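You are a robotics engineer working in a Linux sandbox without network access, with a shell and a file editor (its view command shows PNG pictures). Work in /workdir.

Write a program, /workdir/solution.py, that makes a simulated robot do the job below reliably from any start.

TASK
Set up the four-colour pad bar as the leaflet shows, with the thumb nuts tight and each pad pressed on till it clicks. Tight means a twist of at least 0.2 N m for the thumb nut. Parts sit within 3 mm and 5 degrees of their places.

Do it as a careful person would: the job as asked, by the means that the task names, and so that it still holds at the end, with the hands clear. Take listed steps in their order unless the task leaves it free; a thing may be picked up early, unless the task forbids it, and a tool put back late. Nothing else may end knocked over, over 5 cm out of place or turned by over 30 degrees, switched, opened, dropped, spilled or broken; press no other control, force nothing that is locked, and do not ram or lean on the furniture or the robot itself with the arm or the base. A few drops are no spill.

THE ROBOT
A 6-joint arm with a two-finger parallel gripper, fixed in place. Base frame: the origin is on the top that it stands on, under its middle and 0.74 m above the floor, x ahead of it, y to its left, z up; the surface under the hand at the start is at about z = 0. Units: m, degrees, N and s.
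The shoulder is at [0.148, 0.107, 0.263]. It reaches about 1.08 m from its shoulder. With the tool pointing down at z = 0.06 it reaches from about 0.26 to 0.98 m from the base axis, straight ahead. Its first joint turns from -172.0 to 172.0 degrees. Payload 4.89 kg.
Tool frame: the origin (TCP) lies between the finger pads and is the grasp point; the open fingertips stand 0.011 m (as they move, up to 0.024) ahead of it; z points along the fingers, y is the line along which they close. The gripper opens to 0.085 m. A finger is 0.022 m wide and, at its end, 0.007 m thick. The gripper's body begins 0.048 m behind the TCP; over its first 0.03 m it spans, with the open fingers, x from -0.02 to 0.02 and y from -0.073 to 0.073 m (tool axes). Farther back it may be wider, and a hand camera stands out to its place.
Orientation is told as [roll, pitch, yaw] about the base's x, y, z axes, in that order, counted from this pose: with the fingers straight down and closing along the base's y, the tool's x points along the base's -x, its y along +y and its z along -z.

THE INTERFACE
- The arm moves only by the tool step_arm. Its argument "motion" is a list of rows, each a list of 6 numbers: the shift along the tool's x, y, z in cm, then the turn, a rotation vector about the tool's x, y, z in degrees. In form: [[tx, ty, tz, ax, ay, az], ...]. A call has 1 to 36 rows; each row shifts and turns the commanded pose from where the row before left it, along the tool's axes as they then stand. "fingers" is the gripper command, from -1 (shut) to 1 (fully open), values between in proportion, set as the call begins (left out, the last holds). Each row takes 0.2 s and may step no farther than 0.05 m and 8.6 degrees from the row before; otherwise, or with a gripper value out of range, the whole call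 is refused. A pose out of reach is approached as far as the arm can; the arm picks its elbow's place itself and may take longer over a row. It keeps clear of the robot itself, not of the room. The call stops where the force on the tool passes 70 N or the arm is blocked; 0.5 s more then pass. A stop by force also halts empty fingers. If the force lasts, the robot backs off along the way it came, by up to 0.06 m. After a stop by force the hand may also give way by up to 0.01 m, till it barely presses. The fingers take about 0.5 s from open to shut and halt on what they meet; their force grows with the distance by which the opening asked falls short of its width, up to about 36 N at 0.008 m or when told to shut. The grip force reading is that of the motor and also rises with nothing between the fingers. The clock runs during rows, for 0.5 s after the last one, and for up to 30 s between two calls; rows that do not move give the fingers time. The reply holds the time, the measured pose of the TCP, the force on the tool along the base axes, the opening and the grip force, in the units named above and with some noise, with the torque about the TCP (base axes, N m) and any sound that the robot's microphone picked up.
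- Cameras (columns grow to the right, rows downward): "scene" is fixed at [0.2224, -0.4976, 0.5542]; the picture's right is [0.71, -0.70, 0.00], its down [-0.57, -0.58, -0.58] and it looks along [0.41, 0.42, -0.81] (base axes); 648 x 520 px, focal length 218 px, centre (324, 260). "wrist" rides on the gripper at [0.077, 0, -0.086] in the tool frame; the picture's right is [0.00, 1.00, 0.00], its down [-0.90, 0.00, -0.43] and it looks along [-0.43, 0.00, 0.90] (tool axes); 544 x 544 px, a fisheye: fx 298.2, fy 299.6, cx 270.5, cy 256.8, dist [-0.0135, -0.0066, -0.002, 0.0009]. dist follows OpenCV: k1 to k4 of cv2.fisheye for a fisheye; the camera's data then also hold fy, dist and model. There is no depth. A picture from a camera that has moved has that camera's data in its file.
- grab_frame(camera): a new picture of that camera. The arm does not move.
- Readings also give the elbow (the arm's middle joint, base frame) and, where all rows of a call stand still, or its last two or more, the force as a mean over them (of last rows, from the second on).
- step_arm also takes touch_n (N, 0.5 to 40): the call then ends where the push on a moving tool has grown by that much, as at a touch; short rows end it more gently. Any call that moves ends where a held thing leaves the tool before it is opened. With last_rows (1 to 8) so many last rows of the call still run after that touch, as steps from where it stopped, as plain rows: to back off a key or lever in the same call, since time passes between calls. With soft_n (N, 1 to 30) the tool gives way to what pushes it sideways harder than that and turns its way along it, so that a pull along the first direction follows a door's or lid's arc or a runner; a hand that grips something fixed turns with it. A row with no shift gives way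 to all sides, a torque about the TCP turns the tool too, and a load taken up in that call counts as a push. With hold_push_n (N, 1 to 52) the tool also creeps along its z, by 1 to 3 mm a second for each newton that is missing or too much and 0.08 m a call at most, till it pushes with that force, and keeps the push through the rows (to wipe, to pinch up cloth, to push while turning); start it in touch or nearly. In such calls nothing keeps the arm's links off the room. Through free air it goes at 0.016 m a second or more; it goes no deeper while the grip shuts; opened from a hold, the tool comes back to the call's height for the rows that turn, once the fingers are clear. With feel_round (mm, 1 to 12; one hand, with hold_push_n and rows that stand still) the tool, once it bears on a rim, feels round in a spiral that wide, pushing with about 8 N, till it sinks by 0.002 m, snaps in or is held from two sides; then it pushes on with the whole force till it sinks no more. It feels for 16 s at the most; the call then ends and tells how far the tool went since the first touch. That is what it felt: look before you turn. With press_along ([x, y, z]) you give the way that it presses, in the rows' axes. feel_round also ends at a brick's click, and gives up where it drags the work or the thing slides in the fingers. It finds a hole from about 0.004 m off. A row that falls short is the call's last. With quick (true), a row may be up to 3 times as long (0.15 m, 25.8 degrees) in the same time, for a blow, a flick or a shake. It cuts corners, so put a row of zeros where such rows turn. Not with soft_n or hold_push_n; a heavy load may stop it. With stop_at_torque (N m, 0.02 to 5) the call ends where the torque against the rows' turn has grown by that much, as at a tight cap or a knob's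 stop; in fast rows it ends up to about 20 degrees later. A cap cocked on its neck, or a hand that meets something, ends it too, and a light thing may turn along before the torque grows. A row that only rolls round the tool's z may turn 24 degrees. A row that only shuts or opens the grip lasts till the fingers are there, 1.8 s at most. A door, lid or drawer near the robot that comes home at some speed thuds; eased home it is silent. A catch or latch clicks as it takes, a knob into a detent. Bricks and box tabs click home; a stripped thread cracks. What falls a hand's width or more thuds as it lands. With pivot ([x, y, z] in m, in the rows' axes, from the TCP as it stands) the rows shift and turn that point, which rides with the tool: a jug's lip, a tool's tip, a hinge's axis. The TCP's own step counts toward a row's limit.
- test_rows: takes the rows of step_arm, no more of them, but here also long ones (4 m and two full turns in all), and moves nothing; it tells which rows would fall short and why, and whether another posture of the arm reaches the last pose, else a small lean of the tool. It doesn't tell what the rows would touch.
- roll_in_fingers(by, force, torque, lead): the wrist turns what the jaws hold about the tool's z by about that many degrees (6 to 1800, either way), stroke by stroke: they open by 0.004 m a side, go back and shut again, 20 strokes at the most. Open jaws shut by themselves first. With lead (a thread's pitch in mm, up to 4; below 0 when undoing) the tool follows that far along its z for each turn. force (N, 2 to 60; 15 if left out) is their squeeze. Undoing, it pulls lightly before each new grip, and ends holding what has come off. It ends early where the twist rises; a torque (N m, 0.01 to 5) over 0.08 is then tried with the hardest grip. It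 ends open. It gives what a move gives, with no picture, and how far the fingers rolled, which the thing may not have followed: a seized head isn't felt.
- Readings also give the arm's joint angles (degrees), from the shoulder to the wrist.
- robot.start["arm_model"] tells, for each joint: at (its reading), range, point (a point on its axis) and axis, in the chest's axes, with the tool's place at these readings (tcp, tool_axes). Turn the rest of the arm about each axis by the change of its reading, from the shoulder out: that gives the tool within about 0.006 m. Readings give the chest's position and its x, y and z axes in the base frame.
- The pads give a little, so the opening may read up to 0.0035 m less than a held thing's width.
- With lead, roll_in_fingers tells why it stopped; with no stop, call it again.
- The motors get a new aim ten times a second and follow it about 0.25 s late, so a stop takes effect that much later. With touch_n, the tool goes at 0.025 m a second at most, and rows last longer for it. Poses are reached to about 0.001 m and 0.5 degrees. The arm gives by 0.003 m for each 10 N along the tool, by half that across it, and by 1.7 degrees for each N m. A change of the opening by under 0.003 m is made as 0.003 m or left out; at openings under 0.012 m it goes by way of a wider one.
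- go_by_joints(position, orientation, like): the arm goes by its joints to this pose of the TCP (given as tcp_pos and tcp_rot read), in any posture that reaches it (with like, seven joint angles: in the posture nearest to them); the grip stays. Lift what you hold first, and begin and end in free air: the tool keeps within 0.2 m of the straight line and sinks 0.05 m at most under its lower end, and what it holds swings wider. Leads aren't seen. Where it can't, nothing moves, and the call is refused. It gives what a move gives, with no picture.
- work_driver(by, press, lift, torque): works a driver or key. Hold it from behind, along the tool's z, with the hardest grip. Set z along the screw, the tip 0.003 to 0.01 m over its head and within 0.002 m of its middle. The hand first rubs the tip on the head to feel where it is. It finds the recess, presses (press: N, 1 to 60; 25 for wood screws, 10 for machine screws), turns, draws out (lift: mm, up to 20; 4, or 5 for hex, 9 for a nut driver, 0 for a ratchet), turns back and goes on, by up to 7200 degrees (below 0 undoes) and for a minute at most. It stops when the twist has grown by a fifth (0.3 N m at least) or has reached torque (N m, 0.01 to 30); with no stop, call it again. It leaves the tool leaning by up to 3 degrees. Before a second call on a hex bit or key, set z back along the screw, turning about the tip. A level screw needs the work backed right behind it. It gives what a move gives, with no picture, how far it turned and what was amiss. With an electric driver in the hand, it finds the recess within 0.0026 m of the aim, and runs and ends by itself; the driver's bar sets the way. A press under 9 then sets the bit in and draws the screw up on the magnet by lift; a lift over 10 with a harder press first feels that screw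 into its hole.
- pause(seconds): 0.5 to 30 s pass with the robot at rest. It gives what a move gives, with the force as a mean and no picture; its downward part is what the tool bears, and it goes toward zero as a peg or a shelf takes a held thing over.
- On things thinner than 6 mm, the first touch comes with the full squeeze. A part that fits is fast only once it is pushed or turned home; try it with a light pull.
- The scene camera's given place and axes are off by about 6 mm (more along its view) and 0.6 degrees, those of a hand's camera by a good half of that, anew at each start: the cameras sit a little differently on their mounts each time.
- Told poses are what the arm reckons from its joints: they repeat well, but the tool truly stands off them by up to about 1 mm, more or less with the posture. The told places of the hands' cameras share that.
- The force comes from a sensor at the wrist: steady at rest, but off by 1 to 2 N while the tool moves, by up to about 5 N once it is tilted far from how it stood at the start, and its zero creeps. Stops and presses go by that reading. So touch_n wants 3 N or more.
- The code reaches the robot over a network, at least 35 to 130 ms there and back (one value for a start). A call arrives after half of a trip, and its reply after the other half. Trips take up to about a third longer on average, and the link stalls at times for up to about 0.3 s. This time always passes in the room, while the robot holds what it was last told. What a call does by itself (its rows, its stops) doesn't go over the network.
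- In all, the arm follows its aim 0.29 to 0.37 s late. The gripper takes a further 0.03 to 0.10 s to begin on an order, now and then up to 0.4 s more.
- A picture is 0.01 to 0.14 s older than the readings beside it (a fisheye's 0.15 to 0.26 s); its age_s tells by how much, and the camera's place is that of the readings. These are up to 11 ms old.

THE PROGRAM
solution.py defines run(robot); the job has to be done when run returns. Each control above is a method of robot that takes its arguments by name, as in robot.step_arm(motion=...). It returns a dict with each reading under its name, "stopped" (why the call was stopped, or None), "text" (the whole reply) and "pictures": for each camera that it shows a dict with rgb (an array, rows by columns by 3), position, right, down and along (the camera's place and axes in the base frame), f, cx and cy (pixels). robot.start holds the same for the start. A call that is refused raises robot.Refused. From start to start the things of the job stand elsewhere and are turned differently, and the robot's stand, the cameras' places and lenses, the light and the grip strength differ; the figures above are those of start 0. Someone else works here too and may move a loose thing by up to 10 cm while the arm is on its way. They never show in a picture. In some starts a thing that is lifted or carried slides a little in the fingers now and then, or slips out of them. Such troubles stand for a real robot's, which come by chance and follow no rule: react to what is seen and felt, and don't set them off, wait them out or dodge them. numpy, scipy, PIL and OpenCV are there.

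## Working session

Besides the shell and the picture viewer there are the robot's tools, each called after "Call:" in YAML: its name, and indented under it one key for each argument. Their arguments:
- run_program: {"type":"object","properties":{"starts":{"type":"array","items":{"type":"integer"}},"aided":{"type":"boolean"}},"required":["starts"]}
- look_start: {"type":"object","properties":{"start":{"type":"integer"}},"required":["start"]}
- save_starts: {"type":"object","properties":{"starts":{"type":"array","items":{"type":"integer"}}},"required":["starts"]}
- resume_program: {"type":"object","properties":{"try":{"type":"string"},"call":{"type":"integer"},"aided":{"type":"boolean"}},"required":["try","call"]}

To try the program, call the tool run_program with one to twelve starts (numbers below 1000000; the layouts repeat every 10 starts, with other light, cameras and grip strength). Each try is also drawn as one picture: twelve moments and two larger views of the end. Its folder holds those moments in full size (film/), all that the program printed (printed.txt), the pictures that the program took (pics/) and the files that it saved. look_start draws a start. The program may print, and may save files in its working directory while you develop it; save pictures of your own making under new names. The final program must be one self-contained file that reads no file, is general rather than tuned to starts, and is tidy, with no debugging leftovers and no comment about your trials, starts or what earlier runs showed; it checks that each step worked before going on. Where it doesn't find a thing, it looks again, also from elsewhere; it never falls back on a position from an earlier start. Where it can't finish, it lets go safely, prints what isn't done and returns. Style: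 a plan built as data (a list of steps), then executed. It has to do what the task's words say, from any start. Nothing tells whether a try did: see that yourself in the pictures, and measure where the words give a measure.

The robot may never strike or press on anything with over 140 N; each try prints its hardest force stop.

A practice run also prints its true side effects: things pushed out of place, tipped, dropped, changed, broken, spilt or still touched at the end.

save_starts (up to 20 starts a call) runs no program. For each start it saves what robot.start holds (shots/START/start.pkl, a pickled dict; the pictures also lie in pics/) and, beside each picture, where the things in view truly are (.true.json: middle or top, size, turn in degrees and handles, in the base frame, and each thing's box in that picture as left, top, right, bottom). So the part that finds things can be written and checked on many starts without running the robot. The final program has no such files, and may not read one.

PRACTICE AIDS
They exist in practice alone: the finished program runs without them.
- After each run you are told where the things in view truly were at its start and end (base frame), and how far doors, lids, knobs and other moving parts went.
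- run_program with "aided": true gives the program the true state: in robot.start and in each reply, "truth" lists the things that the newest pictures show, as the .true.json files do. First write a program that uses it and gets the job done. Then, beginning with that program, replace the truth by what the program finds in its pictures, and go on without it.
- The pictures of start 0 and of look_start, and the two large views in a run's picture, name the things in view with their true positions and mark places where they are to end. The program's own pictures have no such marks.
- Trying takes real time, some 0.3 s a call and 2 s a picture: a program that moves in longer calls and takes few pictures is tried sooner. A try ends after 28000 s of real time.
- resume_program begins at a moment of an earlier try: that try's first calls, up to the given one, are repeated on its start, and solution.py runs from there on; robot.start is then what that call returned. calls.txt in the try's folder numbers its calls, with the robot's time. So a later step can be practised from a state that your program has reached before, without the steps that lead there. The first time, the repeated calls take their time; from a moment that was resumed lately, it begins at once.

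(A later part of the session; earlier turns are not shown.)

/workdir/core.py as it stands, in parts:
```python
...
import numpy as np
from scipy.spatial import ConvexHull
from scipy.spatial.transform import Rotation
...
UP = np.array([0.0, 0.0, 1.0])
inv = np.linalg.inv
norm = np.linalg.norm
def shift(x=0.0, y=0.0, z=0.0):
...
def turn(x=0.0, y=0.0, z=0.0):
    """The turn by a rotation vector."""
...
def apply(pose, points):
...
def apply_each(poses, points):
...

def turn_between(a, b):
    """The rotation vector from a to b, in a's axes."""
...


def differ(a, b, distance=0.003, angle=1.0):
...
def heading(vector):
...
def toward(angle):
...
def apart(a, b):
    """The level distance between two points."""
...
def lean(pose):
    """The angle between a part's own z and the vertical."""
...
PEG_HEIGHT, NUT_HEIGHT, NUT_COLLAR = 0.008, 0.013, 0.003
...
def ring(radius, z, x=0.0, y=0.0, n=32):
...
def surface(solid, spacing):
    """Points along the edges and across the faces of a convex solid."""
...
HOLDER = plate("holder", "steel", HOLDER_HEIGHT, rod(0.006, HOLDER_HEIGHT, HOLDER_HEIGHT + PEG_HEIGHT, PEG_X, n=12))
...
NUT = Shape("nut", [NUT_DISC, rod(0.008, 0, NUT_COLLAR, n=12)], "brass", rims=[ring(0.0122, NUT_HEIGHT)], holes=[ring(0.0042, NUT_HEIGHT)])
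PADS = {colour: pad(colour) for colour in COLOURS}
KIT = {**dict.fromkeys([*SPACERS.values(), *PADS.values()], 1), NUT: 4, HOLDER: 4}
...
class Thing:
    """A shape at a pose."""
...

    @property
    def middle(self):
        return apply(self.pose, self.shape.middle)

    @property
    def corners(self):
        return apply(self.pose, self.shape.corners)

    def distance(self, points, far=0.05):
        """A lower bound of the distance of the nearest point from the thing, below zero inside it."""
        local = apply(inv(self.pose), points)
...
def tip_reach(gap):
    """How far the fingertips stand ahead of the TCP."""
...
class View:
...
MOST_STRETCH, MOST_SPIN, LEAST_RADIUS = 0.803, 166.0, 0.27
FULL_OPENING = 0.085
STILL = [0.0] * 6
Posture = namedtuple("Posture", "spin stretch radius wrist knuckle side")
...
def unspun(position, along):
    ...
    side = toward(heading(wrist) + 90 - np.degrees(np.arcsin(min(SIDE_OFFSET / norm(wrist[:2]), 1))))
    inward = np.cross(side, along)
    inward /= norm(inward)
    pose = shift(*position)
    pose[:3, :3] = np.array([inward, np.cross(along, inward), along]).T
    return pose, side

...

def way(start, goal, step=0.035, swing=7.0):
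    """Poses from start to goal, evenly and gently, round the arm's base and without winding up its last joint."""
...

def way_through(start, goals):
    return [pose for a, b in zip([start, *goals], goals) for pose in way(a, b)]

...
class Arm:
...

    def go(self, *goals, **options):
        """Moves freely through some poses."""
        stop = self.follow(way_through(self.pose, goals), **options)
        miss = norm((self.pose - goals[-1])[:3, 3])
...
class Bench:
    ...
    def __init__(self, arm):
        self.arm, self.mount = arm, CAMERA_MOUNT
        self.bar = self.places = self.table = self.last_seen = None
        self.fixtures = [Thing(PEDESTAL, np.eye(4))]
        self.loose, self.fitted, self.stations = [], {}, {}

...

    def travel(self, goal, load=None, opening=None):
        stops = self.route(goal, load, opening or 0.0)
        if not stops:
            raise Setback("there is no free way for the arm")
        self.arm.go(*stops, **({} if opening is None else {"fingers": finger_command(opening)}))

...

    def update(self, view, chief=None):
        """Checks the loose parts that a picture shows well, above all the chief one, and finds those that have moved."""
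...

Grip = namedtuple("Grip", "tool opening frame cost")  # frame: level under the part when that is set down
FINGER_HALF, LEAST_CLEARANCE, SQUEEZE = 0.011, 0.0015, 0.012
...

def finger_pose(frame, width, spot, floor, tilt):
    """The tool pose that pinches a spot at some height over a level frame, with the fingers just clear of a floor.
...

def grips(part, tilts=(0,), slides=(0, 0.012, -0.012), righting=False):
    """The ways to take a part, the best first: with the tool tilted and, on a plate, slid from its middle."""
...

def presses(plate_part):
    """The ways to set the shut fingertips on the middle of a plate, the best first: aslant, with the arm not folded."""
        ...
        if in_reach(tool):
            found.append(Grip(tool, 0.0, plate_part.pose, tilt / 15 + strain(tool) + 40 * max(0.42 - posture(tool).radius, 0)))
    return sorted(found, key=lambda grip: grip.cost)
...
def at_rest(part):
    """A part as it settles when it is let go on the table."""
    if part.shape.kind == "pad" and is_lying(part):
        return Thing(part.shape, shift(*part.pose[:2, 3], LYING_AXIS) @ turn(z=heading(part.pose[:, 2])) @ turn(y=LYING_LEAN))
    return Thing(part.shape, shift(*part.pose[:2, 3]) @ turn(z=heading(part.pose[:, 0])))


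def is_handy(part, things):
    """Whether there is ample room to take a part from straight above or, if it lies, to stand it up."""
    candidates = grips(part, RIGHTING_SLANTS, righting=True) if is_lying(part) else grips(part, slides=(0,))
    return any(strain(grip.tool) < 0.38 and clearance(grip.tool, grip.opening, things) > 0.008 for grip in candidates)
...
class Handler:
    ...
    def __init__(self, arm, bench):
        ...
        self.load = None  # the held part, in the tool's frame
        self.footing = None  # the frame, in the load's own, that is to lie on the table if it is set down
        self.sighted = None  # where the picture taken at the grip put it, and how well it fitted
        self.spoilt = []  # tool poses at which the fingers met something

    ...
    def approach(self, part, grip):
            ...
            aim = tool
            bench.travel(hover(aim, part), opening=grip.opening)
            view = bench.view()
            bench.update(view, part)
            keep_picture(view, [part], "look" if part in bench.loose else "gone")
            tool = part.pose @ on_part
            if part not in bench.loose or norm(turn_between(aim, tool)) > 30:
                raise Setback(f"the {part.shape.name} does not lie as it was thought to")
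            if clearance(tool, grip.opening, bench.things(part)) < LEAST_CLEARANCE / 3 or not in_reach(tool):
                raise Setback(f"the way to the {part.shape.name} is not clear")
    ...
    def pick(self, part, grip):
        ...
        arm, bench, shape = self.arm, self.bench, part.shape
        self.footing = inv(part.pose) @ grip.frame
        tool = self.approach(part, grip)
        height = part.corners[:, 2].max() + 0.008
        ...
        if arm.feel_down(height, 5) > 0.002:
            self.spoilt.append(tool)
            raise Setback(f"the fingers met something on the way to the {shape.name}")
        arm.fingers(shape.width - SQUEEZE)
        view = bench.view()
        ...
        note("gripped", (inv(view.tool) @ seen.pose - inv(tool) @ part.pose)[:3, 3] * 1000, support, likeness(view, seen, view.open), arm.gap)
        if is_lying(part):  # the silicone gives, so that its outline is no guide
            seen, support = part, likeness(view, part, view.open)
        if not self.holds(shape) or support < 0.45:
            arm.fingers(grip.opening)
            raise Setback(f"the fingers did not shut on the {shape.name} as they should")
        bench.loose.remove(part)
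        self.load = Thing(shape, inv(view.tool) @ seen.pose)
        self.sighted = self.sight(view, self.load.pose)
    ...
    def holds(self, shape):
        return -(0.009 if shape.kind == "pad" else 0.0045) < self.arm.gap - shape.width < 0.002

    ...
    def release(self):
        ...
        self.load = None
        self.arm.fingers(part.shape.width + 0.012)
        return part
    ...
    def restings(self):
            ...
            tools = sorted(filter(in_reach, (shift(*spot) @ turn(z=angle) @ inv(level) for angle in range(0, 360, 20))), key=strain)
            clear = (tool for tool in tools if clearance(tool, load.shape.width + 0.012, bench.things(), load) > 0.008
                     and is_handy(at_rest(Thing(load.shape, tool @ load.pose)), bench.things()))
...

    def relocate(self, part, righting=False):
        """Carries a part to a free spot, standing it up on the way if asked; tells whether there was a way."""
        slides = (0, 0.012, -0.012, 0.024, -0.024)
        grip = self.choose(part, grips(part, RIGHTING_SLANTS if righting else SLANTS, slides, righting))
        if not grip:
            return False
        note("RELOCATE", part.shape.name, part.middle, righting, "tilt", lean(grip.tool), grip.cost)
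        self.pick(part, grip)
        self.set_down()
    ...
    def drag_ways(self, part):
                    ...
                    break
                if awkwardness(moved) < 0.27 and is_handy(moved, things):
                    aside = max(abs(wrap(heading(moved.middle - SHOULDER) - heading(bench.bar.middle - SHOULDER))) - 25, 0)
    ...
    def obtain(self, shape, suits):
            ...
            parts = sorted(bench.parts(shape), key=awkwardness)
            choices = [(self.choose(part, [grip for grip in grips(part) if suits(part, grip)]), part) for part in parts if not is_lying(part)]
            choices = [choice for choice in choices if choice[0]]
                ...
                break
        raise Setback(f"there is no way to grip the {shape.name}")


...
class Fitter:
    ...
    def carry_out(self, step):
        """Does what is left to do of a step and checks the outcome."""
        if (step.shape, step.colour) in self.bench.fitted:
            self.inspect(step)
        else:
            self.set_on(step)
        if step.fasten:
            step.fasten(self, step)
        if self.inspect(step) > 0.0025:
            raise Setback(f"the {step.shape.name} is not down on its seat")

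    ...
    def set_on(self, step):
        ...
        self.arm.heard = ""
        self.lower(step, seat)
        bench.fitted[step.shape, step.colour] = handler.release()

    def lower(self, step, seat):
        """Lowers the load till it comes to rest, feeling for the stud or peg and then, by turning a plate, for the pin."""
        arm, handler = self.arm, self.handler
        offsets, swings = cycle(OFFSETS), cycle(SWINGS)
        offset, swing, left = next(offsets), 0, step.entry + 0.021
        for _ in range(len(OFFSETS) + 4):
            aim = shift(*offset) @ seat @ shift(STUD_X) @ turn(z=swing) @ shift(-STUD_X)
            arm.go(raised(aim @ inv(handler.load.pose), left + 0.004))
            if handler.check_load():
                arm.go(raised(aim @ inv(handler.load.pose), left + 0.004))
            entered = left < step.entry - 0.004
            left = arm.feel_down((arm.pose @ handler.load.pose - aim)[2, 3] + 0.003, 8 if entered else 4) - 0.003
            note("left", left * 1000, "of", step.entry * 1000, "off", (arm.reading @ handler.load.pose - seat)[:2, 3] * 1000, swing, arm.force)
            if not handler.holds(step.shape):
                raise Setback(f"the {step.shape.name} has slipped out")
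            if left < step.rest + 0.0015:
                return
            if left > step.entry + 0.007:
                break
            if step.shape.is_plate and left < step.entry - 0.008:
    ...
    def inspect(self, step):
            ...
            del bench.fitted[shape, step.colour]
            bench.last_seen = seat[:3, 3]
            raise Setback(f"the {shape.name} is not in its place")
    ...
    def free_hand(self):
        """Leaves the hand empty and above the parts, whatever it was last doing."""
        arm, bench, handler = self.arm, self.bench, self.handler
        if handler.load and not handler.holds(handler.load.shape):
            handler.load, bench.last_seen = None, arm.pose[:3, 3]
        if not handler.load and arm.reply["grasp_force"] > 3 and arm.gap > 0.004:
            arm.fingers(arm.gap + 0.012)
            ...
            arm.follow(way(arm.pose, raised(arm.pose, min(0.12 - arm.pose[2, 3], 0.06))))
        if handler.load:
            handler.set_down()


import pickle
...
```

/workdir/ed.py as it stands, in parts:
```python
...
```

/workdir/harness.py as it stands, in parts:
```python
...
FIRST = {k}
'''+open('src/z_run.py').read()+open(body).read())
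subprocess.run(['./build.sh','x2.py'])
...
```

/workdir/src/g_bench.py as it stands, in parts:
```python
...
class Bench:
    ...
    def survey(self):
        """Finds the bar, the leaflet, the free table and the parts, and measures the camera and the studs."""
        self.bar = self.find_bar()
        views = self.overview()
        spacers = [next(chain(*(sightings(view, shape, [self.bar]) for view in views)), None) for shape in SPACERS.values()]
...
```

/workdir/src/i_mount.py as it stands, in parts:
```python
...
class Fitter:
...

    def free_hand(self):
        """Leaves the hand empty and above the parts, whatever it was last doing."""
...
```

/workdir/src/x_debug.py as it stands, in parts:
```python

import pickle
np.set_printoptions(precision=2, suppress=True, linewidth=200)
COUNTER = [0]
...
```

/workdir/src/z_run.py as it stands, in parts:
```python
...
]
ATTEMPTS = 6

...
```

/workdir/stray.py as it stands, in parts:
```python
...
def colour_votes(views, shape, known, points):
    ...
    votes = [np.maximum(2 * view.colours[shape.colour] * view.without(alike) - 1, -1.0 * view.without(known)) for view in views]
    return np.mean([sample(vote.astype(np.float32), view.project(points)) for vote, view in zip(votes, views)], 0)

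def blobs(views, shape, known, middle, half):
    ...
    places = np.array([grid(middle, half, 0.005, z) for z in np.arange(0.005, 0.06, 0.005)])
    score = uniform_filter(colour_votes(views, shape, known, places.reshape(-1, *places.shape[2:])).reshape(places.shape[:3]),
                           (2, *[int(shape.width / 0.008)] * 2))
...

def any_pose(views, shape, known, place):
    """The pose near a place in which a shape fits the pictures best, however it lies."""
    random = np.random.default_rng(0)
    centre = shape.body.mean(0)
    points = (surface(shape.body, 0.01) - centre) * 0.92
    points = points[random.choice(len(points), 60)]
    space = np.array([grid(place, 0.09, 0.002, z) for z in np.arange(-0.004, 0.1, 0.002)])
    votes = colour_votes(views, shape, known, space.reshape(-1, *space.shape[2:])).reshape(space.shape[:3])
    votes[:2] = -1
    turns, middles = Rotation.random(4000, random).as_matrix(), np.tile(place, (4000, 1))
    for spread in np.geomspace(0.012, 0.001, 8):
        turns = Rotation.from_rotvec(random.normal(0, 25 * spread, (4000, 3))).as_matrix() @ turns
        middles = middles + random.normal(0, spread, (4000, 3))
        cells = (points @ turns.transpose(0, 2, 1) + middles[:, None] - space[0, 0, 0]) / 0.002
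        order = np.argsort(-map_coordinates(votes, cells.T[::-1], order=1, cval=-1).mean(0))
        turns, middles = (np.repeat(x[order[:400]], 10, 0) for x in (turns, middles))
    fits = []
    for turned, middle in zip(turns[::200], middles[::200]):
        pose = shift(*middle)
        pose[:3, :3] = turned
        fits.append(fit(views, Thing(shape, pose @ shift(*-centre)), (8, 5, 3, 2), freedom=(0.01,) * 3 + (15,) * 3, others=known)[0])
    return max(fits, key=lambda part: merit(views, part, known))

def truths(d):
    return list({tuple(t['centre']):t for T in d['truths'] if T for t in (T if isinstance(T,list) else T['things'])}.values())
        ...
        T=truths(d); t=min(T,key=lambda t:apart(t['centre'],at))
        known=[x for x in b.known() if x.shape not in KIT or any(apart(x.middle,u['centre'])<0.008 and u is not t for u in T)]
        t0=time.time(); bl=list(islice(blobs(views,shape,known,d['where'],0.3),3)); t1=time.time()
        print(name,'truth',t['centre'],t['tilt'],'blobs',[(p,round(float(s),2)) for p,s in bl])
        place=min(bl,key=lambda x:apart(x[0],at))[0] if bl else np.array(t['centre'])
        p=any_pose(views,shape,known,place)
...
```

View /workdir/v/a.png

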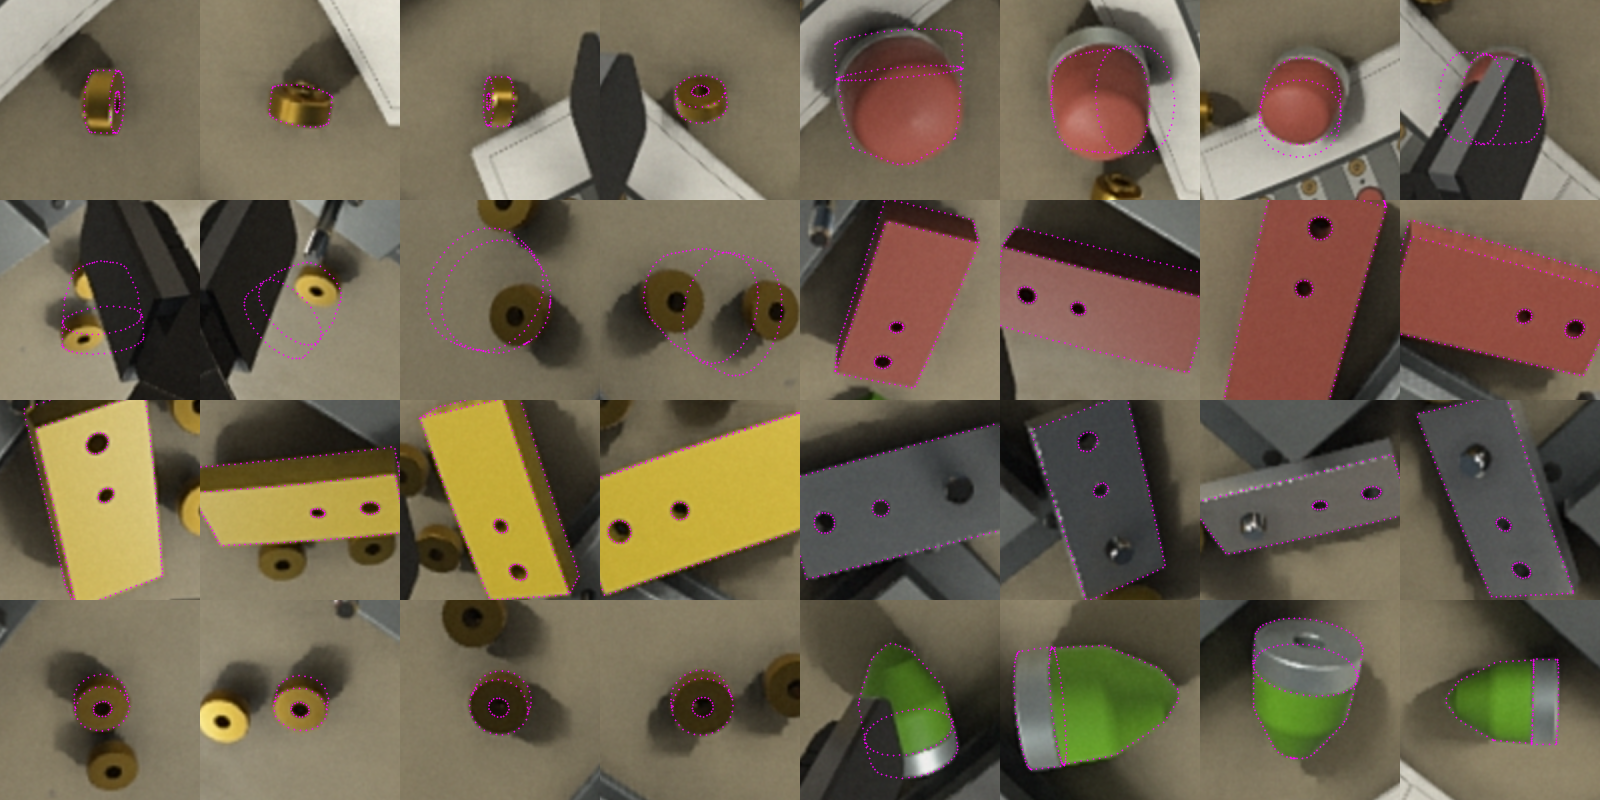

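```bash
cd /workdir && python - <<'E'
s=open('stray.py').read()
i=s.index('def any_pose'); j=s.index('def truths')
s=s[:i]+'''def any_pose(views, shape, known, place):
    """The pose near a place in which a shape fits the pictures best, however it lies.

    Many random poses each work their way into the coloured space; the best of them are then fitted to the edges.
    """
    random, centre, cell = np.random.default_rng(0), shape.body.mean(0), 0.002
    points = 0.95 * random.choice(surface(shape.body, 0.01) - centre, 60)
    space = np.array([grid(place, 0.09, cell, z) for z in np.arange(-2 * cell, 0.1, cell)])
    votes = colour_votes(views, shape, known, space)
    poses = np.array([shift(*place) @ turn(*vector) for vector in Rotation.random(300, random).as_rotvec(degrees=True)])
    for spread in np.geomspace(0.01, 0.001, 10):
        changes = np.array([np.eye(4)] + [shift(*move) @ turn(*1200 * swing) for move, swing in random.normal(0, spread, (15, 2, 3))])
        tries = poses[:, None] @ changes
        cells = (apply_each(tries.reshape(-1, 4, 4), points) - space[0, 0, 0]) / cell
        scores = map_coordinates(votes, cells.T[::-1], order=1, cval=-1).mean(0).reshape(tries.shape[:2])
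        poses = tries[np.arange(len(tries)), scores.argmax(1)][np.argsort(-scores.max(1))]
    parts = [Thing(shape, pose @ shift(*-centre)) for pose in poses[:120]]
    for count, reaches in ((20, (8, 5, 3)), (4, (5, 3, 2, 2))):
        parts.sort(key=lambda part: -merit(views, part, known))
        parts = [fit(views, part, reaches, freedom=(0.01,) * 3 + (15,) * 3, others=known)[0] for part in parts[:count]]
    return max(parts, key=lambda part: merit(views, part, known))

'''+s[j:]
s=s.replace('''    return np.mean([sample(vote.astype(np.float32), view.project(points)) for vote, view in zip(votes, views)], 0)''','''    rows = points.reshape(-1, *points.shape[2:])
    votes = np.mean([sample(vote.astype(np.float32), view.project(rows)) for vote, view in zip(votes, views)], 0)
    return np.where(points[..., 2] < 0, -1, votes.reshape(points.shape[:3]))''').replace('places.reshape(-1, *places.shape[2:])).reshape(places.shape[:3]),','places),')
s=s.replace("apart(x.middle,u['centre'])<0.008 and u is not t for u in T)]","apart(x.middle,u['centre'])<0.003 and u is not t for u in T)]").replace("if bl else np.array(t['centre'])","if bl and min(apart(x[0],at) for x in bl)<0.05 else np.array(t['centre'])+0.008")
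open('stray.py','w').write(s)
E
python stray.py
```

```text
nut truth [0.571, -0.359, 0.012] 90 blobs [(array([ 0.57, -0.36,  0.01]), 1.0), (array([ 0.29, -0.53,  0.01]), 0.73), (array([ 0.64, -0.31,  0.06]), 0.25)]
    [ 570.76 -358.93   12.24] 89 1.85 low -0.0002 time 0.2 8.0
red pad truth [0.541, -0.306, 0.029] 25 blobs [(array([ 0.55, -0.31,  0.01]), 0.75), (array([ 0.6 , -0.27,  0.06]), 0.22), (array([ 0.69, -0.24,  0.01]), 0.19)]
    [ 540.83 -306.35   29.3 ] 25 1.9 low 0.0001 time 0.2 8.2
yellow pad truth [0.634, -0.556, 0.022] 151 blobs [(array([ 0.57, -0.36,  0.01]), 0.68), (array([ 0.47, -0.6 ,  0.01]), 0.66), (array([ 0.28, -0.53,  0.01]), 0.48)]
    [ 633.63 -556.43   21.89] 150 1.67 low -0.0003 time 0.2 8.3
red spacer truth [0.299, -0.431, 0.01] 180 blobs [(array([ 0.32, -0.45,  0.01]), 1.0), (array([ 0.27, -0.41,  0.01]), 1.0), (array([ 0.54, -0.3 ,  0.01]), 0.5)]
    [ 299.04 -431.56    9.78] 0 1.95 low -0.0003 time 0.1 7.1
yellow spacer truth [0.434, -0.558, 0.02] 165 blobs [(array([ 0.4 , -0.57,  0.01]), 1.0), (array([ 0.46, -0.56,  0.01]), 1.0), (array([ 0.62, -0.55,  0.02]), 0.92)]
    [ 433.75 -558.25   20.53] 15 1.9 low 0.0002 time 0.1 7.5
holder truth [0.604, -0.5, 0.015] 17 blobs [(array([ 0.61, -0.51,  0.01]), 0.99), (array([ 0.62, -0.58,  0.04]), 0.64), (array([ 0.57, -0.49,  0.05]), 0.25)]
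    [ 603.06 -500.05   10.72] 16 1.84 low 0.0 time 0.1 6.5
nut truth [0.457, -0.604, 0.007] 0 blobs [(array([ 0.46, -0.61,  0.01]), 1.0), (array([ 0.29, -0.53,  0.01]), 1.0), (array([ 0.58, -0.36,  0.01]), 1.0)]
    [ 457.04 -604.31    6.5 ] 1 1.93 low -0.0001 time 0.2 7.2
green pad truth [0.472, -0.325, 0.02] 97 blobs [(array([ 0.48, -0.32,  0.02]), 0.95), (array([ 0.57, -0.23,  0.06]), 0.18)]
    [ 472.2  -325.39   19.84] 97 1.93 low -0.0007 time 0.3 6.3
```

View /workdir/v/a.png

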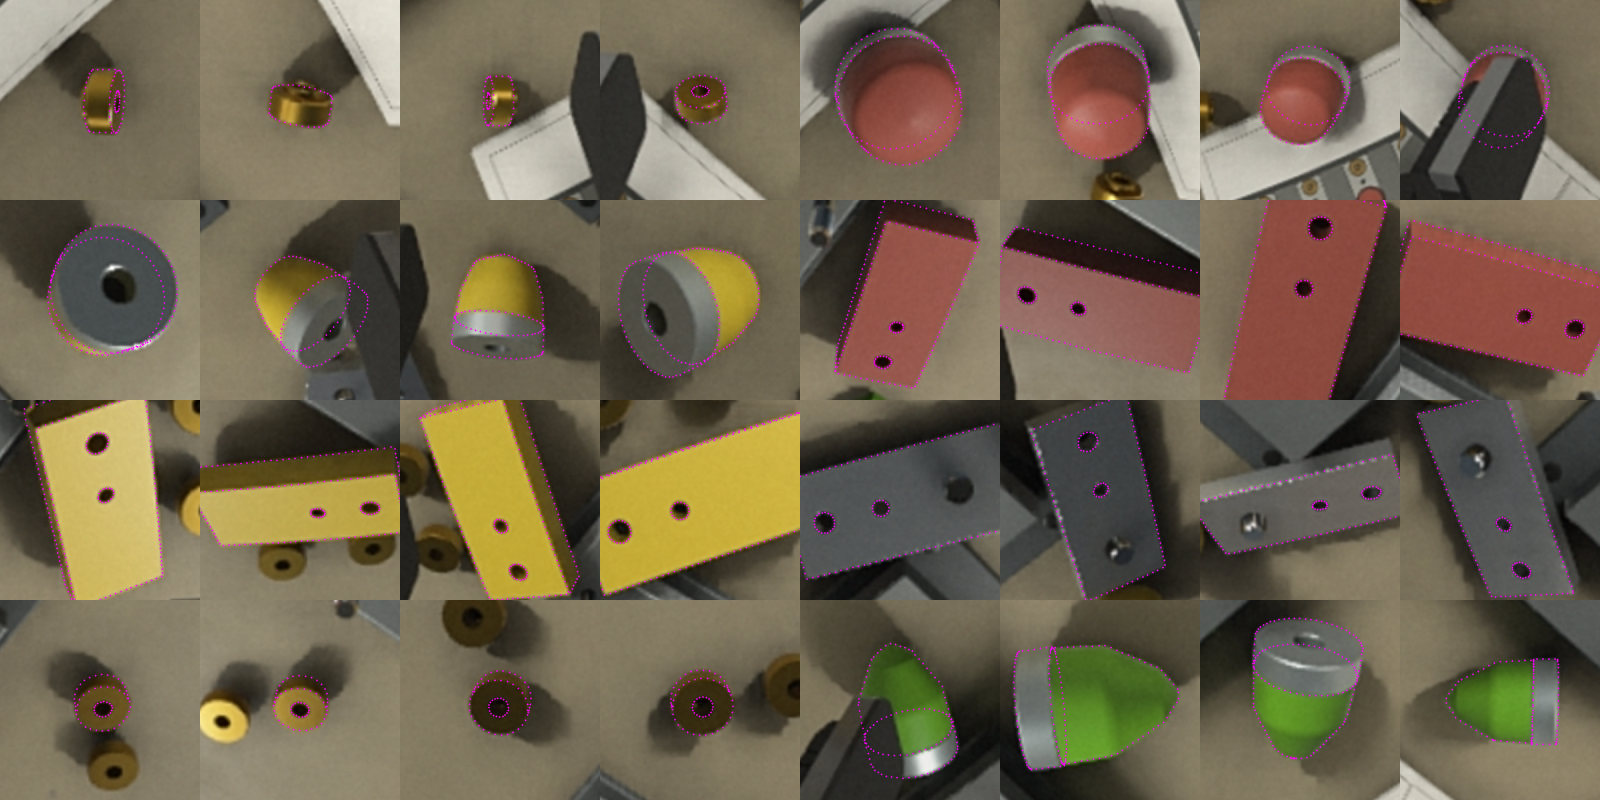

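```bash
cd /workdir && python - <<'E'
from ed import *
sub('a_geometry.py',
 ('from scipy.spatial import ConvexHull','from scipy.ndimage import map_coordinates, uniform_filter\nfrom scipy.spatial import ConvexHull'),
 ('''def turn_between(a, b):''','''def frame_at(position, y, z):
    """A frame with its y along one direction and its z as nearly as may be along another."""
    x = np.cross(y, z)
    pose = shift(*position)
    pose[:3, :3] = np.array([axis / norm(axis) for axis in (x, y, np.cross(x, y))]).T
    return pose


def turn_between(a, b):'''))
sub('f_arm.py',('''    inward = np.cross(side, along)
    inward /= norm(inward)
    pose = shift(*position)
    pose[:3, :3] = np.array([inward, np.cross(along, inward), along]).T
    return pose, side''','''    return frame_at(position, side - along * (side @ along), along), side'''))
sub('b_shapes.py',('''    def distance(self, points, far=0.05):''','''    @property
    def stands(self):
        """Whether it rests on the table the right way up."""
        return lean(self.pose) < 4 and abs(self.pose[2, 3]) < 0.002

    def upright(self):
        """The thing as it would stand on the table here."""
        return Thing(self.shape, shift(*self.middle[:2]) @ turn(z=heading(self.pose[:, 0])))

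    def distance(self, points, far=0.05):'''))
open('src/e_find.py','a').write('''

def colour_votes(views, shape, known, middle, half, cell, heights):
    """A block of places and, from -1 to 1, how well the pictures bear out a loose part's colour at each."""
    places = np.array([grid(middle, half, cell, z) for z in heights])
    alike = [thing for thing in known if thing.shape in KIT or shape is HOLDER]
    votes = np.mean([sample(view.colours[shape.colour] * view.without(alike) - view.colours["table"] * view.open,
                            view.project(np.vstack(places))) for view in views], 0)
    return places, np.where(places[..., 2] < 0, -1, votes.reshape(places.shape[:3]))


def blobs(views, shape, known, middle):
    """Places at which the pictures agree on a shape's colour, the clearest first."""
    places, votes = colour_votes(views, shape, known, middle, 0.6, 0.005, np.arange(0.005, 0.05, 0.005))
    score = uniform_filter(votes, (2, *[int(shape.width / 0.008)] * 2))
    while score.max() > 0.15:
        place = places.reshape(-1, 3)[score.argmax()]
        yield place
        score[norm(places - place, axis=-1) < 0.06] = 0


def credibility(views, part, known):
    """How well pictures bear out a part that need not stand, up to 2. It ought to touch the table."""
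    _, support = fit(views, part, (2,), freedom=(0,) * 6, others=known)
    alike = [likeness(view, part, view.open) for view in views if in_sight(view, part, view.open) > 0.5]
    return support + np.median(alike or 0) - np.clip(100 * abs(part.corners[:, 2].min()) - 0.1, 0, 0.2)


def find_any_way_up(views, shape, known, place):
    """A part near a place, however it lies, or None.

    Many random poses each work their way into the space that has its colour; the best are then fitted to the edges.
    """
    random, centre, cell = np.random.default_rng(0), shape.body.mean(0), 0.002
    points = 0.95 * random.choice(surface(shape.body, 0.01) - centre, 60)
    places, votes = colour_votes(views, shape, known, place, 0.09, cell, np.arange(-2 * cell, 0.1, cell))
    poses = np.array([shift(*place) @ turn(*vector) for vector in Rotation.random(300, random).as_rotvec(degrees=True)])
    for spread in np.geomspace(0.01, 0.001, 10):
        changes = [shift(*move) @ turn(*1200 * swing) for move, swing in random.normal(0, spread, (15, 2, 3))]
        tries = poses[:, None] @ np.array([np.eye(4), *changes])
        cells = (apply_each(tries.reshape(-1, 4, 4), points) - places[0, 0, 0]) / cell
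        scores = map_coordinates(votes, cells.T[::-1], order=1, cval=-1).mean(0).reshape(tries.shape[:2])
        poses = tries[np.arange(len(tries)), scores.argmax(1)][np.argsort(-scores.max(1))]
    parts = [Thing(shape, pose @ turn(x=180 * (shape.is_plate and pose[2, 2] < 0)) @ shift(*-centre)) for pose in poses[:120]]
    for count, reaches in ((20, (8, 5, 3)), (4, (5, 3, 2, 2)), (1, (2,))):
        parts.sort(key=lambda part: -credibility(views, part, known))
        parts = [fit(views, part, reaches, freedom=(0.01,) * 3 + (15,) * 3, others=known)[0] for part in parts[:count]]
    part = right_way_round(views, parts[0]) if shape.is_plate else parts[0]
    note("any way up", shape.name, part.middle * 1000, lean(part.pose), credibility(views, part, known))
    if credibility(views, part, known) < 1.35:
        return None
    return part.upright() if part.stands else part
''')
between('g_bench.py','    def update(self, view, chief=None):',None,'''    def confirm(self, view, part):
        """Fits a part to a picture and tells whether that bears it out."""
        better, support = self.refit(view, part)
        alike = likeness(view, better, view.without(self.beside(part)))
        note("look", part.shape.name, (better.middle - part.middle) * 1000, support, alike) if support < 0.6 or alike < 0.8 or differ(better.pose, part.pose, 0.004, 5) else None
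        there = support > 0.4 and alike > 0.75 or support > 0.75 and filled(view, better) > 0.9 or support > 0.55 and not part.stands
        if there:
            part.pose = better.pose
        return there

    def beside(self, part):
        return [thing for thing in self.known(part) if apart(thing.middle, part.middle) < 0.09]

    def lose(self, shape, place):
        """Notes that a part was last seen at a place and has to be looked for."""
        self.lost[shape] = place

    def doubt(self, part):
        self.loose.remove(part)
        self.lose(part.shape, part.middle)

    def update(self, view, but=None):
        """Checks the loose parts that a picture shows well and finds those that have been moved."""
        for part in [part for part in self.loose if part is not but]:
            free = view.without(self.beside(part))
            slant = apart(part.middle, view.eye) / view.eye[2]
            in_view = slant < 0.9 and in_sight(view, part, view.open) > 0.9 and in_sight(view, part, free) > 0.7
            if in_view and not hidden(view.eye, part.corners, self.known(part)).any():
                if not self.confirm(view, part) and likeness(view, part, free) < 0.4:
                    note("gone", part.shape.name, part.middle)
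                    self.doubt(part)
        self.loose += find_parts([view], self.missing(), self.known())

    def searches(self, near):
        """Sets of pictures that may show a lost part: first round the place where it was last seen."""
        if near is not None:
            yield [self.look_down([*near[:2], 0.25], heading(SHOULDER - near) + angle) for angle in (-80, 80)]
        yield self.overview()
        yield self.look_along_bar(lambda side: [(x, -0.17 if side else 0.03) for x in (-0.4, -0.2, 0, 0.2, 0.4)], 0.24)

    def examine(self, shape, place):
        """Looks at a place from all round for a part that may lie any way up; tells whether it is there."""
        facings = heading(SHOULDER - place) + np.array([-135, -45, 45, 135])
        views = [self.look_down([*(place + 0.05 * toward(facing))[:2], 0.16], facing) for facing in facings]
        part = find_any_way_up(views, shape, self.known(), place)
        keep_picture(views[1], [part] if part else [], "examine")
        if part and all(other.distance([part.middle]) > 0 for other in self.known() if other.shape in KIT):
            self.loose.append(part)
        return part in self.loose

    def search(self, shape):
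        """Looks for a part till one is found."""
        for views in self.searches(self.lost.pop(shape, None)):
            standing = [part.middle for part in find_parts(views, {shape: 1}, self.known())]
            others = (place for place in blobs(views, shape, self.known(), self.bar.middle)
                      if self.inside_table(place + ring(0.04, 0)).any())
            if any(self.examine(shape, place) for place in islice(chain(standing, others), 3)):
                return

    def parts(self, shape):
        """The loose parts of a shape, after looking for one that has been lost or if none is known."""
        if shape in self.missing() and (shape in self.lost or not any(part.shape is shape for part in self.loose)):
            self.search(shape)
        parts = [part for part in self.loose if part.shape is shape]
        if not parts:
            raise Setback(f"no {shape.name} was found")
        return parts
''')
sub('g_bench.py',('self.bar = self.places = self.table = self.last_seen = None','self.bar = self.places = self.table = None'),
 ('self.loose, self.fitted, self.stations = [], {}, {}','self.loose, self.fitted, self.lost, self.stations = [], {}, {}, {}'),
 ('''        self.arm.go(*stops, **({} if opening is None else {"fingers": finger_command(opening)}))''',
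  '''        self.arm.go(*stops, **({"step": CARRYING_STEP} if load else {"fingers": finger_command(opening)}))'''),
 ('def travel(self, goal, load=None, opening=None):\n        stops = self.route(goal, load, opening or 0.0)','def travel(self, goal, load=None, opening=0.0):\n        stops = self.route(goal, load, opening)'))
sub('f_arm.py',('def way(start, goal, step=0.035, swing=7.0):','def way(start, goal, step=FREE_STEP, swing=7.0):'),
 ('''def way_through(start, goals):
    return [pose for a, b in zip([start, *goals], goals) for pose in way(a, b)]''','''def way_through(start, goals, step=FREE_STEP):
    return [pose for a, b in zip([start, *goals], goals) for pose in way(a, b, step)]'''),
 ('FULL_OPENING = 0.085\n','FULL_OPENING, FREE_STEP, CARRYING_STEP = 0.085, 0.035, 0.024\n'),
 ('''    def go(self, *goals, **options):
        """Moves freely through some poses."""
        stop = self.follow(way_through(self.pose, goals), **options)''','''    def go(self, *goals, step=FREE_STEP, **options):
        """Moves freely through some poses."""
        stop = self.follow(way_through(self.pose, goals, step), **options)'''))

between('h_handle.py','Grip = namedtuple','def finger_pose','''Grip = namedtuple("Grip", "tool width opening frame cost")  # frame: level under the part when that is set down
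FINGER_HALF, LEAST_CLEARANCE, SQUEEZE, PINCH_HEIGHT = 0.011, 0.0015, 0.012, 0.007
SLANTS = (0, 10, -10, 20, -20, 30, -28, 40, 50)
SETTLING_LEANS = (0, 14, 28, 45)  # let go at these, a part drops on to its foot


''')
between('h_handle.py','def grips(part,','def presses','''def wide_and_narrow(tool, width, frame, cost):
    return [Grip(tool, width, width + 0.016, frame, cost), Grip(tool, width, width + 0.007, frame, cost + 1)]


def grips(part, tilts=(0,), slides=(0, 0.012, -0.012)):
    """The ways to take a part that stands, the best first: with the tool tilted and, on a plate, slid from its middle."""
    shape, found = part.shape, []
    facings, slides = ((0, 180), slides) if shape.is_plate else (range(0, 360, 15), (0,))
    floors = (NUT_COLLAR,) if shape is NUT else (0.0015, 0.0075) if shape.is_plate and shape.height > 0.01 else (0.0015,)
    for facing, slide, floor, tilt in product(facings, slides, floors, tilts):
        tool = finger_pose(part.pose @ shift(slide) @ turn(z=facing), shape.width, max(PINCH_HEIGHT, floor + 0.004), floor, tilt)
        if in_reach(tool):
            cost = abs(tilt) / 15 + 60 * abs(slide) + 200 * floor + 0.5 * (shape.is_plate and facing > 0) + strain(tool)
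            found += wide_and_narrow(tool, shape.width, part.pose, cost)
    return sorted(found, key=lambda grip: grip.cost)


def hinge(part):
    """The level line about which a part leans."""
    return toward(heading(part.pose[:, 2]) - 90)


def pinches(part):
    """Frames on a part whose y is a fairly level line for the fingers to close on, each with the part's width there."""
    shape, pose = part.shape, part.pose
    if shape.is_plate:
        lines = [((x, 0, z), pose[:3, axis], width) for x in (0, 0.02, -0.02)
                 for axis, z, width in ((1, PINCH_HEIGHT, shape.width), (2, shape.height / 2, shape.height))]
    else:
        lines = [((0, 0, PINCH_HEIGHT), apply(turn(*pose[:3, 2] * angle), hinge(part)), shape.width) for angle in range(-90, 90, 30)]
    return [(frame_at(apply(pose, spot), side * line, -UP), width) for spot, line, width in lines for side in (1, -1) if abs(line[2]) < 0.45]


def tipping_grips(part, leans):
    """The ways to take a part that does not stand and to set it down at one of some leans, the best first."""
    tables, found = [], []
    for rank, angle in enumerate(leans):
        table = frame_at(part.middle, hinge(part), apply(turn(*hinge(part) * angle), part.pose[:3, 2]))
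        tables.append((table @ shift(z=apply(inv(table), part.corners)[:, 2].min()), rank ** 2 / 2))
    for (pinch, width), tilt, aside, depth in product(pinches(part), range(-56, 57, 7), (0, 0.0065, -0.0065), (0.009, 0.004)):
        tool = pinch @ turn(y=tilt) @ shift(aside, 0, depth - tip_reach(width))
        hand = apply(tool, hand_model(round(1000 * width) + 12)[2].corners)
        if hand[:, 2].min() > 0.001 and in_reach(tool):
            cost = abs(tilt) / 30 + 50 * abs(aside) - 60 * depth + 3 * abs(pinch[2, 1]) + 30 * apart(pinch[:3, 3], part.middle) + strain(tool)
            for table, extra in tables:
                if (inv(table) @ tool)[2, 2] < -0.45 and apply(inv(table), hand)[:, 2].min() > 0.001:
                    found += wide_and_narrow(tool, width, table, cost + extra + 1 + (inv(table) @ tool)[2, 2])
                    break
    return sorted(found, key=lambda grip: grip.cost)


def righting_grips(part):
    """The grips that stand a part up or, if it is upside down, lay it on its side."""
    return tipping_grips(part, (90,) if lean(part.pose) > 125 else SETTLING_LEANS)


''')
sub('h_handle.py',('Grip(tool, 0.0, plate_part.pose,','Grip(tool, 0.0, 0.0, plate_part.pose,'),
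 ('''    if part.shape.kind == "pad" and is_lying(part):
        return Thing(part.shape, shift(*part.pose[:2, 3], LYING_AXIS) @ turn(z=heading(part.pose[:, 2])) @ turn(y=LYING_LEAN))
    return Thing(part.shape, shift(*part.pose[:2, 3]) @ turn(z=heading(part.pose[:, 0])))
''','''    if lean(part.pose) < max(SETTLING_LEANS) + 5:
        return part.upright()
    return Thing(part.shape, raised(part.pose, -part.corners[:, 2].min()))
'''),
 ('''    """Whether there is ample room to take a part from straight above or, if it lies, to stand it up."""
    candidates = grips(part, RIGHTING_SLANTS, righting=True) if is_lying(part) else grips(part, slides=(0,))''',
  '''    """Whether there is ample room to take a part from straight above or, if it does not stand, to right it."""
    candidates = grips(part, slides=(0,)) if part.stands else righting_grips(part)[:4]'''),
 ('''        self.footing = None  # the frame''','''        self.width = None  # its width between the fingers
        self.footing = None  # the frame'''),
 ('''self.spoilt = []  # tool poses at which the fingers met something''','''self.spoilt = []  # tool poses that the arm has set out for in vain'''),
 ('''            bench.travel(hover(aim, part), opening=grip.opening)
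            view = bench.view()
            bench.update(view, part)
            keep_picture(view, [part], "look" if part in bench.loose else "gone")
            tool = part.pose @ on_part
            if part not in bench.loose or norm(turn_between(aim, tool)) > 30:
                raise Setback(f"the {part.shape.name} does not lie as it was thought to")
''','''            self.spoilt.append(aim)
            bench.travel(hover(aim, part), opening=grip.opening)
            self.spoilt.pop()
            view = bench.view()
            bench.update(view, part)
            if not bench.confirm(view, part):
                keep_picture(view, [part], "gone")
                bench.doubt(part)
            elif part.shape.is_plate:
                part.pose = right_way_round([view], part).pose
            keep_picture(view, [part], "look")
            tool = part.pose @ on_part
            if part not in bench.loose or norm(turn_between(aim, tool)) > 30:
                raise Setback(f"the {part.shape.name} does not lie as it was thought to")
'''),
 ('self.footing = inv(part.pose) @ grip.frame\n','self.width, self.footing = grip.width, inv(part.pose) @ grip.frame\n'),
 ('''            self.spoilt.append(tool)
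            raise Setback(f"the fingers met''','''            self.spoilt.append(tool)
            bench.doubt(part)
            raise Setback(f"the fingers met'''),
 ('arm.fingers(shape.width - SQUEEZE)','arm.fingers(grip.width - SQUEEZE)'),
 ('''        if is_lying(part):  # the silicone gives, so that its outline is no guide
            seen, support = part, likeness(view, part, view.open)
        if not self.holds(shape) or support < 0.45:
            arm.fingers(grip.opening)
''','''        if not self.holds(shape) or part.stands and support < 0.45:
            arm.fingers(grip.opening)
            bench.doubt(part)
'''),
 ('self.load = Thing(shape, inv(view.tool) @ seen.pose)','self.load = Thing(shape, inv(view.tool) @ (seen if part.stands else part).pose)'),
 ('< self.arm.gap - shape.width < 0.002','< self.arm.gap - self.width < 0.002'),
 ('self.arm.fingers(part.shape.width + 0.012)','self.arm.fingers(self.width + 0.012)'),
 ('clearance(tool, load.shape.width + 0.012, bench.things(), load)','clearance(tool, self.width + 0.012, bench.things(), load)'),
 ('''    def relocate(self, part, righting=False):
        """Carries a part to a free spot, standing it up on the way if asked; tells whether there was a way."""
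        slides = (0, 0.012, -0.012, 0.024, -0.024)
        grip = self.choose(part, grips(part, RIGHTING_SLANTS if righting else SLANTS, slides, righting))
        if not grip:
            return False
        note("RELOCATE", part.shape.name, part.middle, righting, "tilt", lean(grip.tool), grip.cost)
''','''    def relocate(self, part):
        """Carries a part to a free spot, righting it on the way if possible; tells whether there was a way."""
        if part.stands:
            grip = self.choose(part, grips(part, SLANTS, (0, 0.012, -0.012, 0.024, -0.024)))
        else:
            grip = self.choose(part, righting_grips(part)) or self.choose(part, tipping_grips(part, [lean(part.pose)]))
        if not grip:
            return False
        note("RELOCATE", part.shape.name, part.middle, "lean", lean(part.pose), "to", lean(inv(grip.frame) @ part.pose), "tilt", lean(grip.tool), grip.cost)
'''),
 ('''        if is_lying(part):
            return self.relocate(part, righting=True) or self.relocate(part)
''',''),
 ('for part in parts if not is_lying(part)]','for part in parts if part.stands]'),
 ('''                break
        raise Setback(f"there is no way to grip''','''                bench.doubt(parts[0])
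                break
        raise Setback(f"there is no way to grip'''),
 ('awkwardness(moved) < 0.27 and is_handy(moved, things)','awkwardness(moved) < 0.27 and is_handy(moved.upright(), things)'))
sub('i_mount.py',('''        if (step.shape, step.colour) in self.bench.fitted:
            self.inspect(step)
        else:
            self.set_on(step)
        if step.fasten:
            step.fasten(self, step)
        if self.inspect(step) > 0.0025:
            raise''','''        bench, key = self.bench, (step.shape, step.colour)
        if key not in bench.fitted:
            self.set_on(step)
        if step.fasten:
            self.inspect(step)
            step.fasten(self, step)
        height = self.inspect(step)
        if height > 0.0025:
            if not step.fasten:
                bench.loose.append(Thing(step.shape, raised(bench.fitted.pop(key).pose, height)))
            raise'''),
 ('''        self.lower(step, seat)
''','''        try:
            self.lower(step, seat)
        except Setback:
            if handler.holds(step.shape):  # otherwise it may have dropped into place, which a look will tell
                raise
'''),
 ('''            if not handler.holds(step.shape):
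                raise Setback(f"the {step.shape.name} has slipped out")
            if left < step.rest + 0.0015:
                return
            if left > step.entry + 0.007:
''','''            if handler.check_load():
                left = (arm.pose @ handler.load.pose - aim)[2, 3]
            if left < step.rest + 0.0015:
                return
            if left > step.entry + 0.007:
'''),
 ('''            arm.go(raised(aim @ inv(handler.load.pose), left + 0.004))
            if handler.check_load():
                arm.go(raised(aim @ inv(handler.load.pose), left + 0.004))
''','''            arm.go(raised(aim @ inv(handler.load.pose), left + 0.004))
'''),
 ('''        for _ in range(len(OFFSETS) + 4):
''','''        handler.check_load()
        for _ in range(len(OFFSETS) + 4):
'''),
 ('bench.last_seen = seat[:3, 3]','bench.lose(shape, seat[:3, 3])'),
 ('''            handler.load, bench.last_seen = None, arm.pose[:3, 3]
''','''            bench.lose(handler.load.shape, arm.pose[:3, 3])
            handler.load = None
'''),
 ('''        if handler.load:
            handler.set_down()
''','''        if handler.load:
            handler.set_down()
        bench.look_down(bench.bar.middle + 0.2 * UP, heading(arm.pose[:, 0]))
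'''),
 ('"""Leaves the hand empty and above the parts, whatever it was last doing."""','"""Leaves the hand empty and above the bar, whatever it was last doing."""'))
E
./build.sh && cat > w5.py <<'E'
from stray import *
import core
from core import *
core.log=print
b0=state('018_start0',0)
for n,name,at in CASES:
    d=load(f'runs/023_start0/drop_{n}.pkl'); b=state('018_start0',0); shape=by[name]; views=d['views']
    T=truths(d); t=min(T,key=lambda t:apart(t['centre'],at))
    b.loose=[x for x in b.loose if any(apart(x.middle,u['centre'])<0.003 and u is not t for u in T)]
    known=b.known()
    bl=[p for p in islice(core.blobs(views,shape,known,b.bar.middle),8) if b.inside_table(p+ring(0.04,0)).any()]
    print(name,'truth',t['centre'],t['tilt'],'blob rank',[int(apart(p,at)*1000) for p in bl])
    place=min(bl,key=lambda x:apart(x,at))
    p=find_any_way_up(views,shape,known,place)
    if not p or p.stands: continue
    pickle.dump((name,p.pose),open(f'v/odd_{name}.pkl','wb'))
    b.loose.append(p); b.arm.pose=pointing_down(b.bar.middle+0.15*UP,0); b.arm.gap=0.085; b.arm.can_go=lambda *g: True
    h=Handler(b.arm,b); t0=time.time(); gs=righting_grips(p); t1=time.time(); g=h.choose(p,gs)
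    print('    n',len(gs),round(t1-t0,1),round(time.time()-t1,1),g and ('to',round(lean(inv(g.frame)@p.pose)),'tilt',round(lean(g.tool)),'final',round(lean(inv(g.frame)@g.tool)),'cam low' if g.tool[2,0]<0 else 'cam high',g.opening,round(g.cost,2),(inv(g.tool)@apply(p.pose,[0,0,.007]).tolist().__add__([1]))[:3]*1000))
E
python w5.py
```

```text
nut truth [0.571, -0.359, 0.012] 90 blob rank [3, 332, 158, 104, 449]
  . any way up nut [ 570.83 -358.9    12.07] 89.105 1.823
    n 102 0.0 0.1 ('to', 14, 'tilt', 131, 'final', 154, 'cam high', 0.041999999999999996, np.float64(2.82), array([ 0.,  0., 20.]))
red pad truth [0.541, -0.306, 0.029] 25 blob rank [2, 62]
  . any way up red pad [ 540.84 -306.35   29.28] 24.852 1.893
    n 618 0.1 0.3 ('to', 0, 'tilt', 168, 'final', 158, 'cam high', np.float64(0.06), np.float64(1.32), array([-6.5, -0. , 18.2]))
yellow pad truth [0.634, -0.556, 0.022] 151 blob rank [7, 173, 209, 351]
  . any way up yellow pad [ 633.66 -556.47   21.84] 150.028 1.924
    n 214 0.2 0.1 ('to', 90, 'tilt', 180, 'final', 120, 'cam high', np.float64(0.06), np.float64(0.35), array([ 0. ,  0. , 13.2]))
red spacer truth [0.299, -0.431, 0.01] 180 blob rank [27, 33, 281]
  . any way up red spacer [ 299.04 -431.56    9.78] 0.138 1.95
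yellow spacer truth [0.434, -0.558, 0.02] 165 blob rank [33, 29, 189, 153, 245]
  . any way up yellow spacer [ 433.75 -558.25   20.53] 14.696 1.905
    n 904 0.1 0.3 ('to', 0, 'tilt', 171, 'final', 168, 'cam high', np.float64(0.058), np.float64(1.46), array([ 6.5,  0. , 18.5]))
holder truth [0.604, -0.5, 0.015] 17 blob rank [10, 76, 39, 414]
  . any way up holder [ 603.06 -500.05   10.72] 16.097 1.836
    n 36 0.0 0.1 ('to', 0, 'tilt', 164, 'final', 180, 'cam high', np.float64(0.058), np.float64(1.25), array([20.  ,  0.  , 18.52]))
nut truth [0.457, -0.604, 0.007] 0 blob rank [4, 267, 184]
  . any way up nut [ 457.04 -604.3     6.52] 0.789 1.922
green pad truth [0.472, -0.325, 0.02] 97 blob rank [11]
  . any way up green pad [ 472.2  -325.39   19.84] 96.482 1.931
    n 196 0.1 0.2 ('to', 14, 'tilt', 159, 'final', 119, 'cam low', np.float64(0.06), np.float64(3.63), array([ 0. ,  0. , 18.2]))
```

```bash
cd /workdir && python - <<'E'
from ed import *
between('z_run.py','ATTEMPTS = 6',None,'''ATTEMPTS = 8


def persist(action, recover):
    """Tries an action, recovering after each setback; gives the last setback if it never works."""
    for number in range(ATTEMPTS):
        try:
            if number:
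                recover()
            action()
            return None
        except Exception as setback:  # a refused call or an unreadable picture counts as one, too
            note("SETBACK", setback if isinstance(setback, Setback) else traceback.format_exc())
            last = setback
    return last


def execute(plan, fitter):
    """Carries out the steps in their order; gives those that are not done and the reason."""
    for number, step in enumerate(plan):
        dump_state(fitter.bench, len(PLAN) - len(plan) + number)
        log("  . ==", step.shape.name, step.colour, fitter.arm.reply["t"])
        setback = persist(lambda: fitter.carry_out(step), fitter.free_hand)
        if setback:
            return plan[number:], setback
    return [], None


def run(robot):
    arm = Arm(robot)
    bench = Bench(arm)
    fitter = Fitter(arm, bench)
    setback = persist(bench.survey, fitter.back_off)
    note([p.shape.name for p in bench.loose])
    undone, setback = (PLAN, setback) if setback else execute(PLAN, fitter)
    if persist(fitter.free_hand, fitter.back_off):
        fitter.let_go()
    keep_picture(bench.view(), bench.fitted.values(), "end")
    if undone:
        print(f"Stopped, because {setback}. Not done:", ", ".join(f"the {step.shape.kind} of the {step.colour} station" for step in undone))
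    else:
        print("The pad bar is set up: every nut is tight and every pad has clicked.")
''')
between('i_mount.py','    def free_hand(self):',None,'''    def back_off(self):
        """Opens fingers that hold no known part and rises clear of the table."""
        arm, handler = self.arm, self.handler
        if handler.load and not handler.holds(handler.load.shape):
            self.bench.lose(handler.load.shape, arm.pose[:3, 3])
            handler.load = None
        if not handler.load and arm.reply["grasp_force"] > 3 and arm.gap > 0.004:
            arm.fingers(arm.gap + 0.012)
        if arm.pose[2, 3] < 0.12:
            arm.follow(way(arm.pose, raised(arm.pose, min(0.12 - arm.pose[2, 3], 0.06))))

    def free_hand(self):
        """Leaves the hand empty and high above the bar, whatever it was last doing."""
        self.back_off()
        if self.handler.load:
            self.handler.set_down()
        if self.bench.bar:
            self.bench.look_down(self.bench.bar.middle + 0.2 * UP, heading(self.arm.pose[:, 0]))

    def let_go(self):
        """As a last resort, lowers the load on to whatever is under it and leaves it there."""
        arm = self.arm
        if self.handler.load:
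            arm.feel_down(arm.pose[2, 3], 4)
            self.handler.release()
        arm.follow(way(arm.pose, raised(arm.pose, 0.08)))
''')
sub('x_debug.py',('import pickle\n','import pickle, traceback\n'))
sub('g_bench.py',('''        self.bar = self.find_bar()
        views''','''        self.fixtures, self.loose = self.fixtures[:1], []
        self.bar = self.find_bar()
        views'''))
E
cat > b2.py <<'E'

def run(robot):
    arm, bench = restore(robot)
    fitter = Fitter(arm, bench)
    bench.loose = []
    bench.loose = find_parts(bench.overview(), KIT, bench.known())
    note([p.shape.name for p in bench.loose])
    for shape in list(bench.missing()):
        if shape is not PADS["blue"]:
            bench.search(shape)
    note([(p.shape.name, round(lean(p.pose))) for p in bench.loose])
    dump_state(bench, 99)
    for part in [p for p in bench.loose if not p.stands]:
        def right():
            for _ in range(3):
                odd = [p for p in bench.parts(part.shape) if not p.stands]
                if not odd:
                    return
                if not fitter.handler.bring_in(odd[0]):
                    raise Setback("no way")
        log("  . ==", part.shape.name, arm.reply["t"])
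        persist(right, fitter.free_hand)
    dump_state(bench, 98)
    for k, view in enumerate(bench.overview()[:3]):
        keep_picture(view, bench.loose, f"end{k}")
E
python harness.py 018_start0 0 b2.py; tail -2 runs/023_start0/calls.txt; python -c "import solution" && echo ok
```

```text
t 87.1 call ['58', '87.1', 's', 'step_arm']
367 574.0 s step_arm
368 575.9 s step_arm
ok
```

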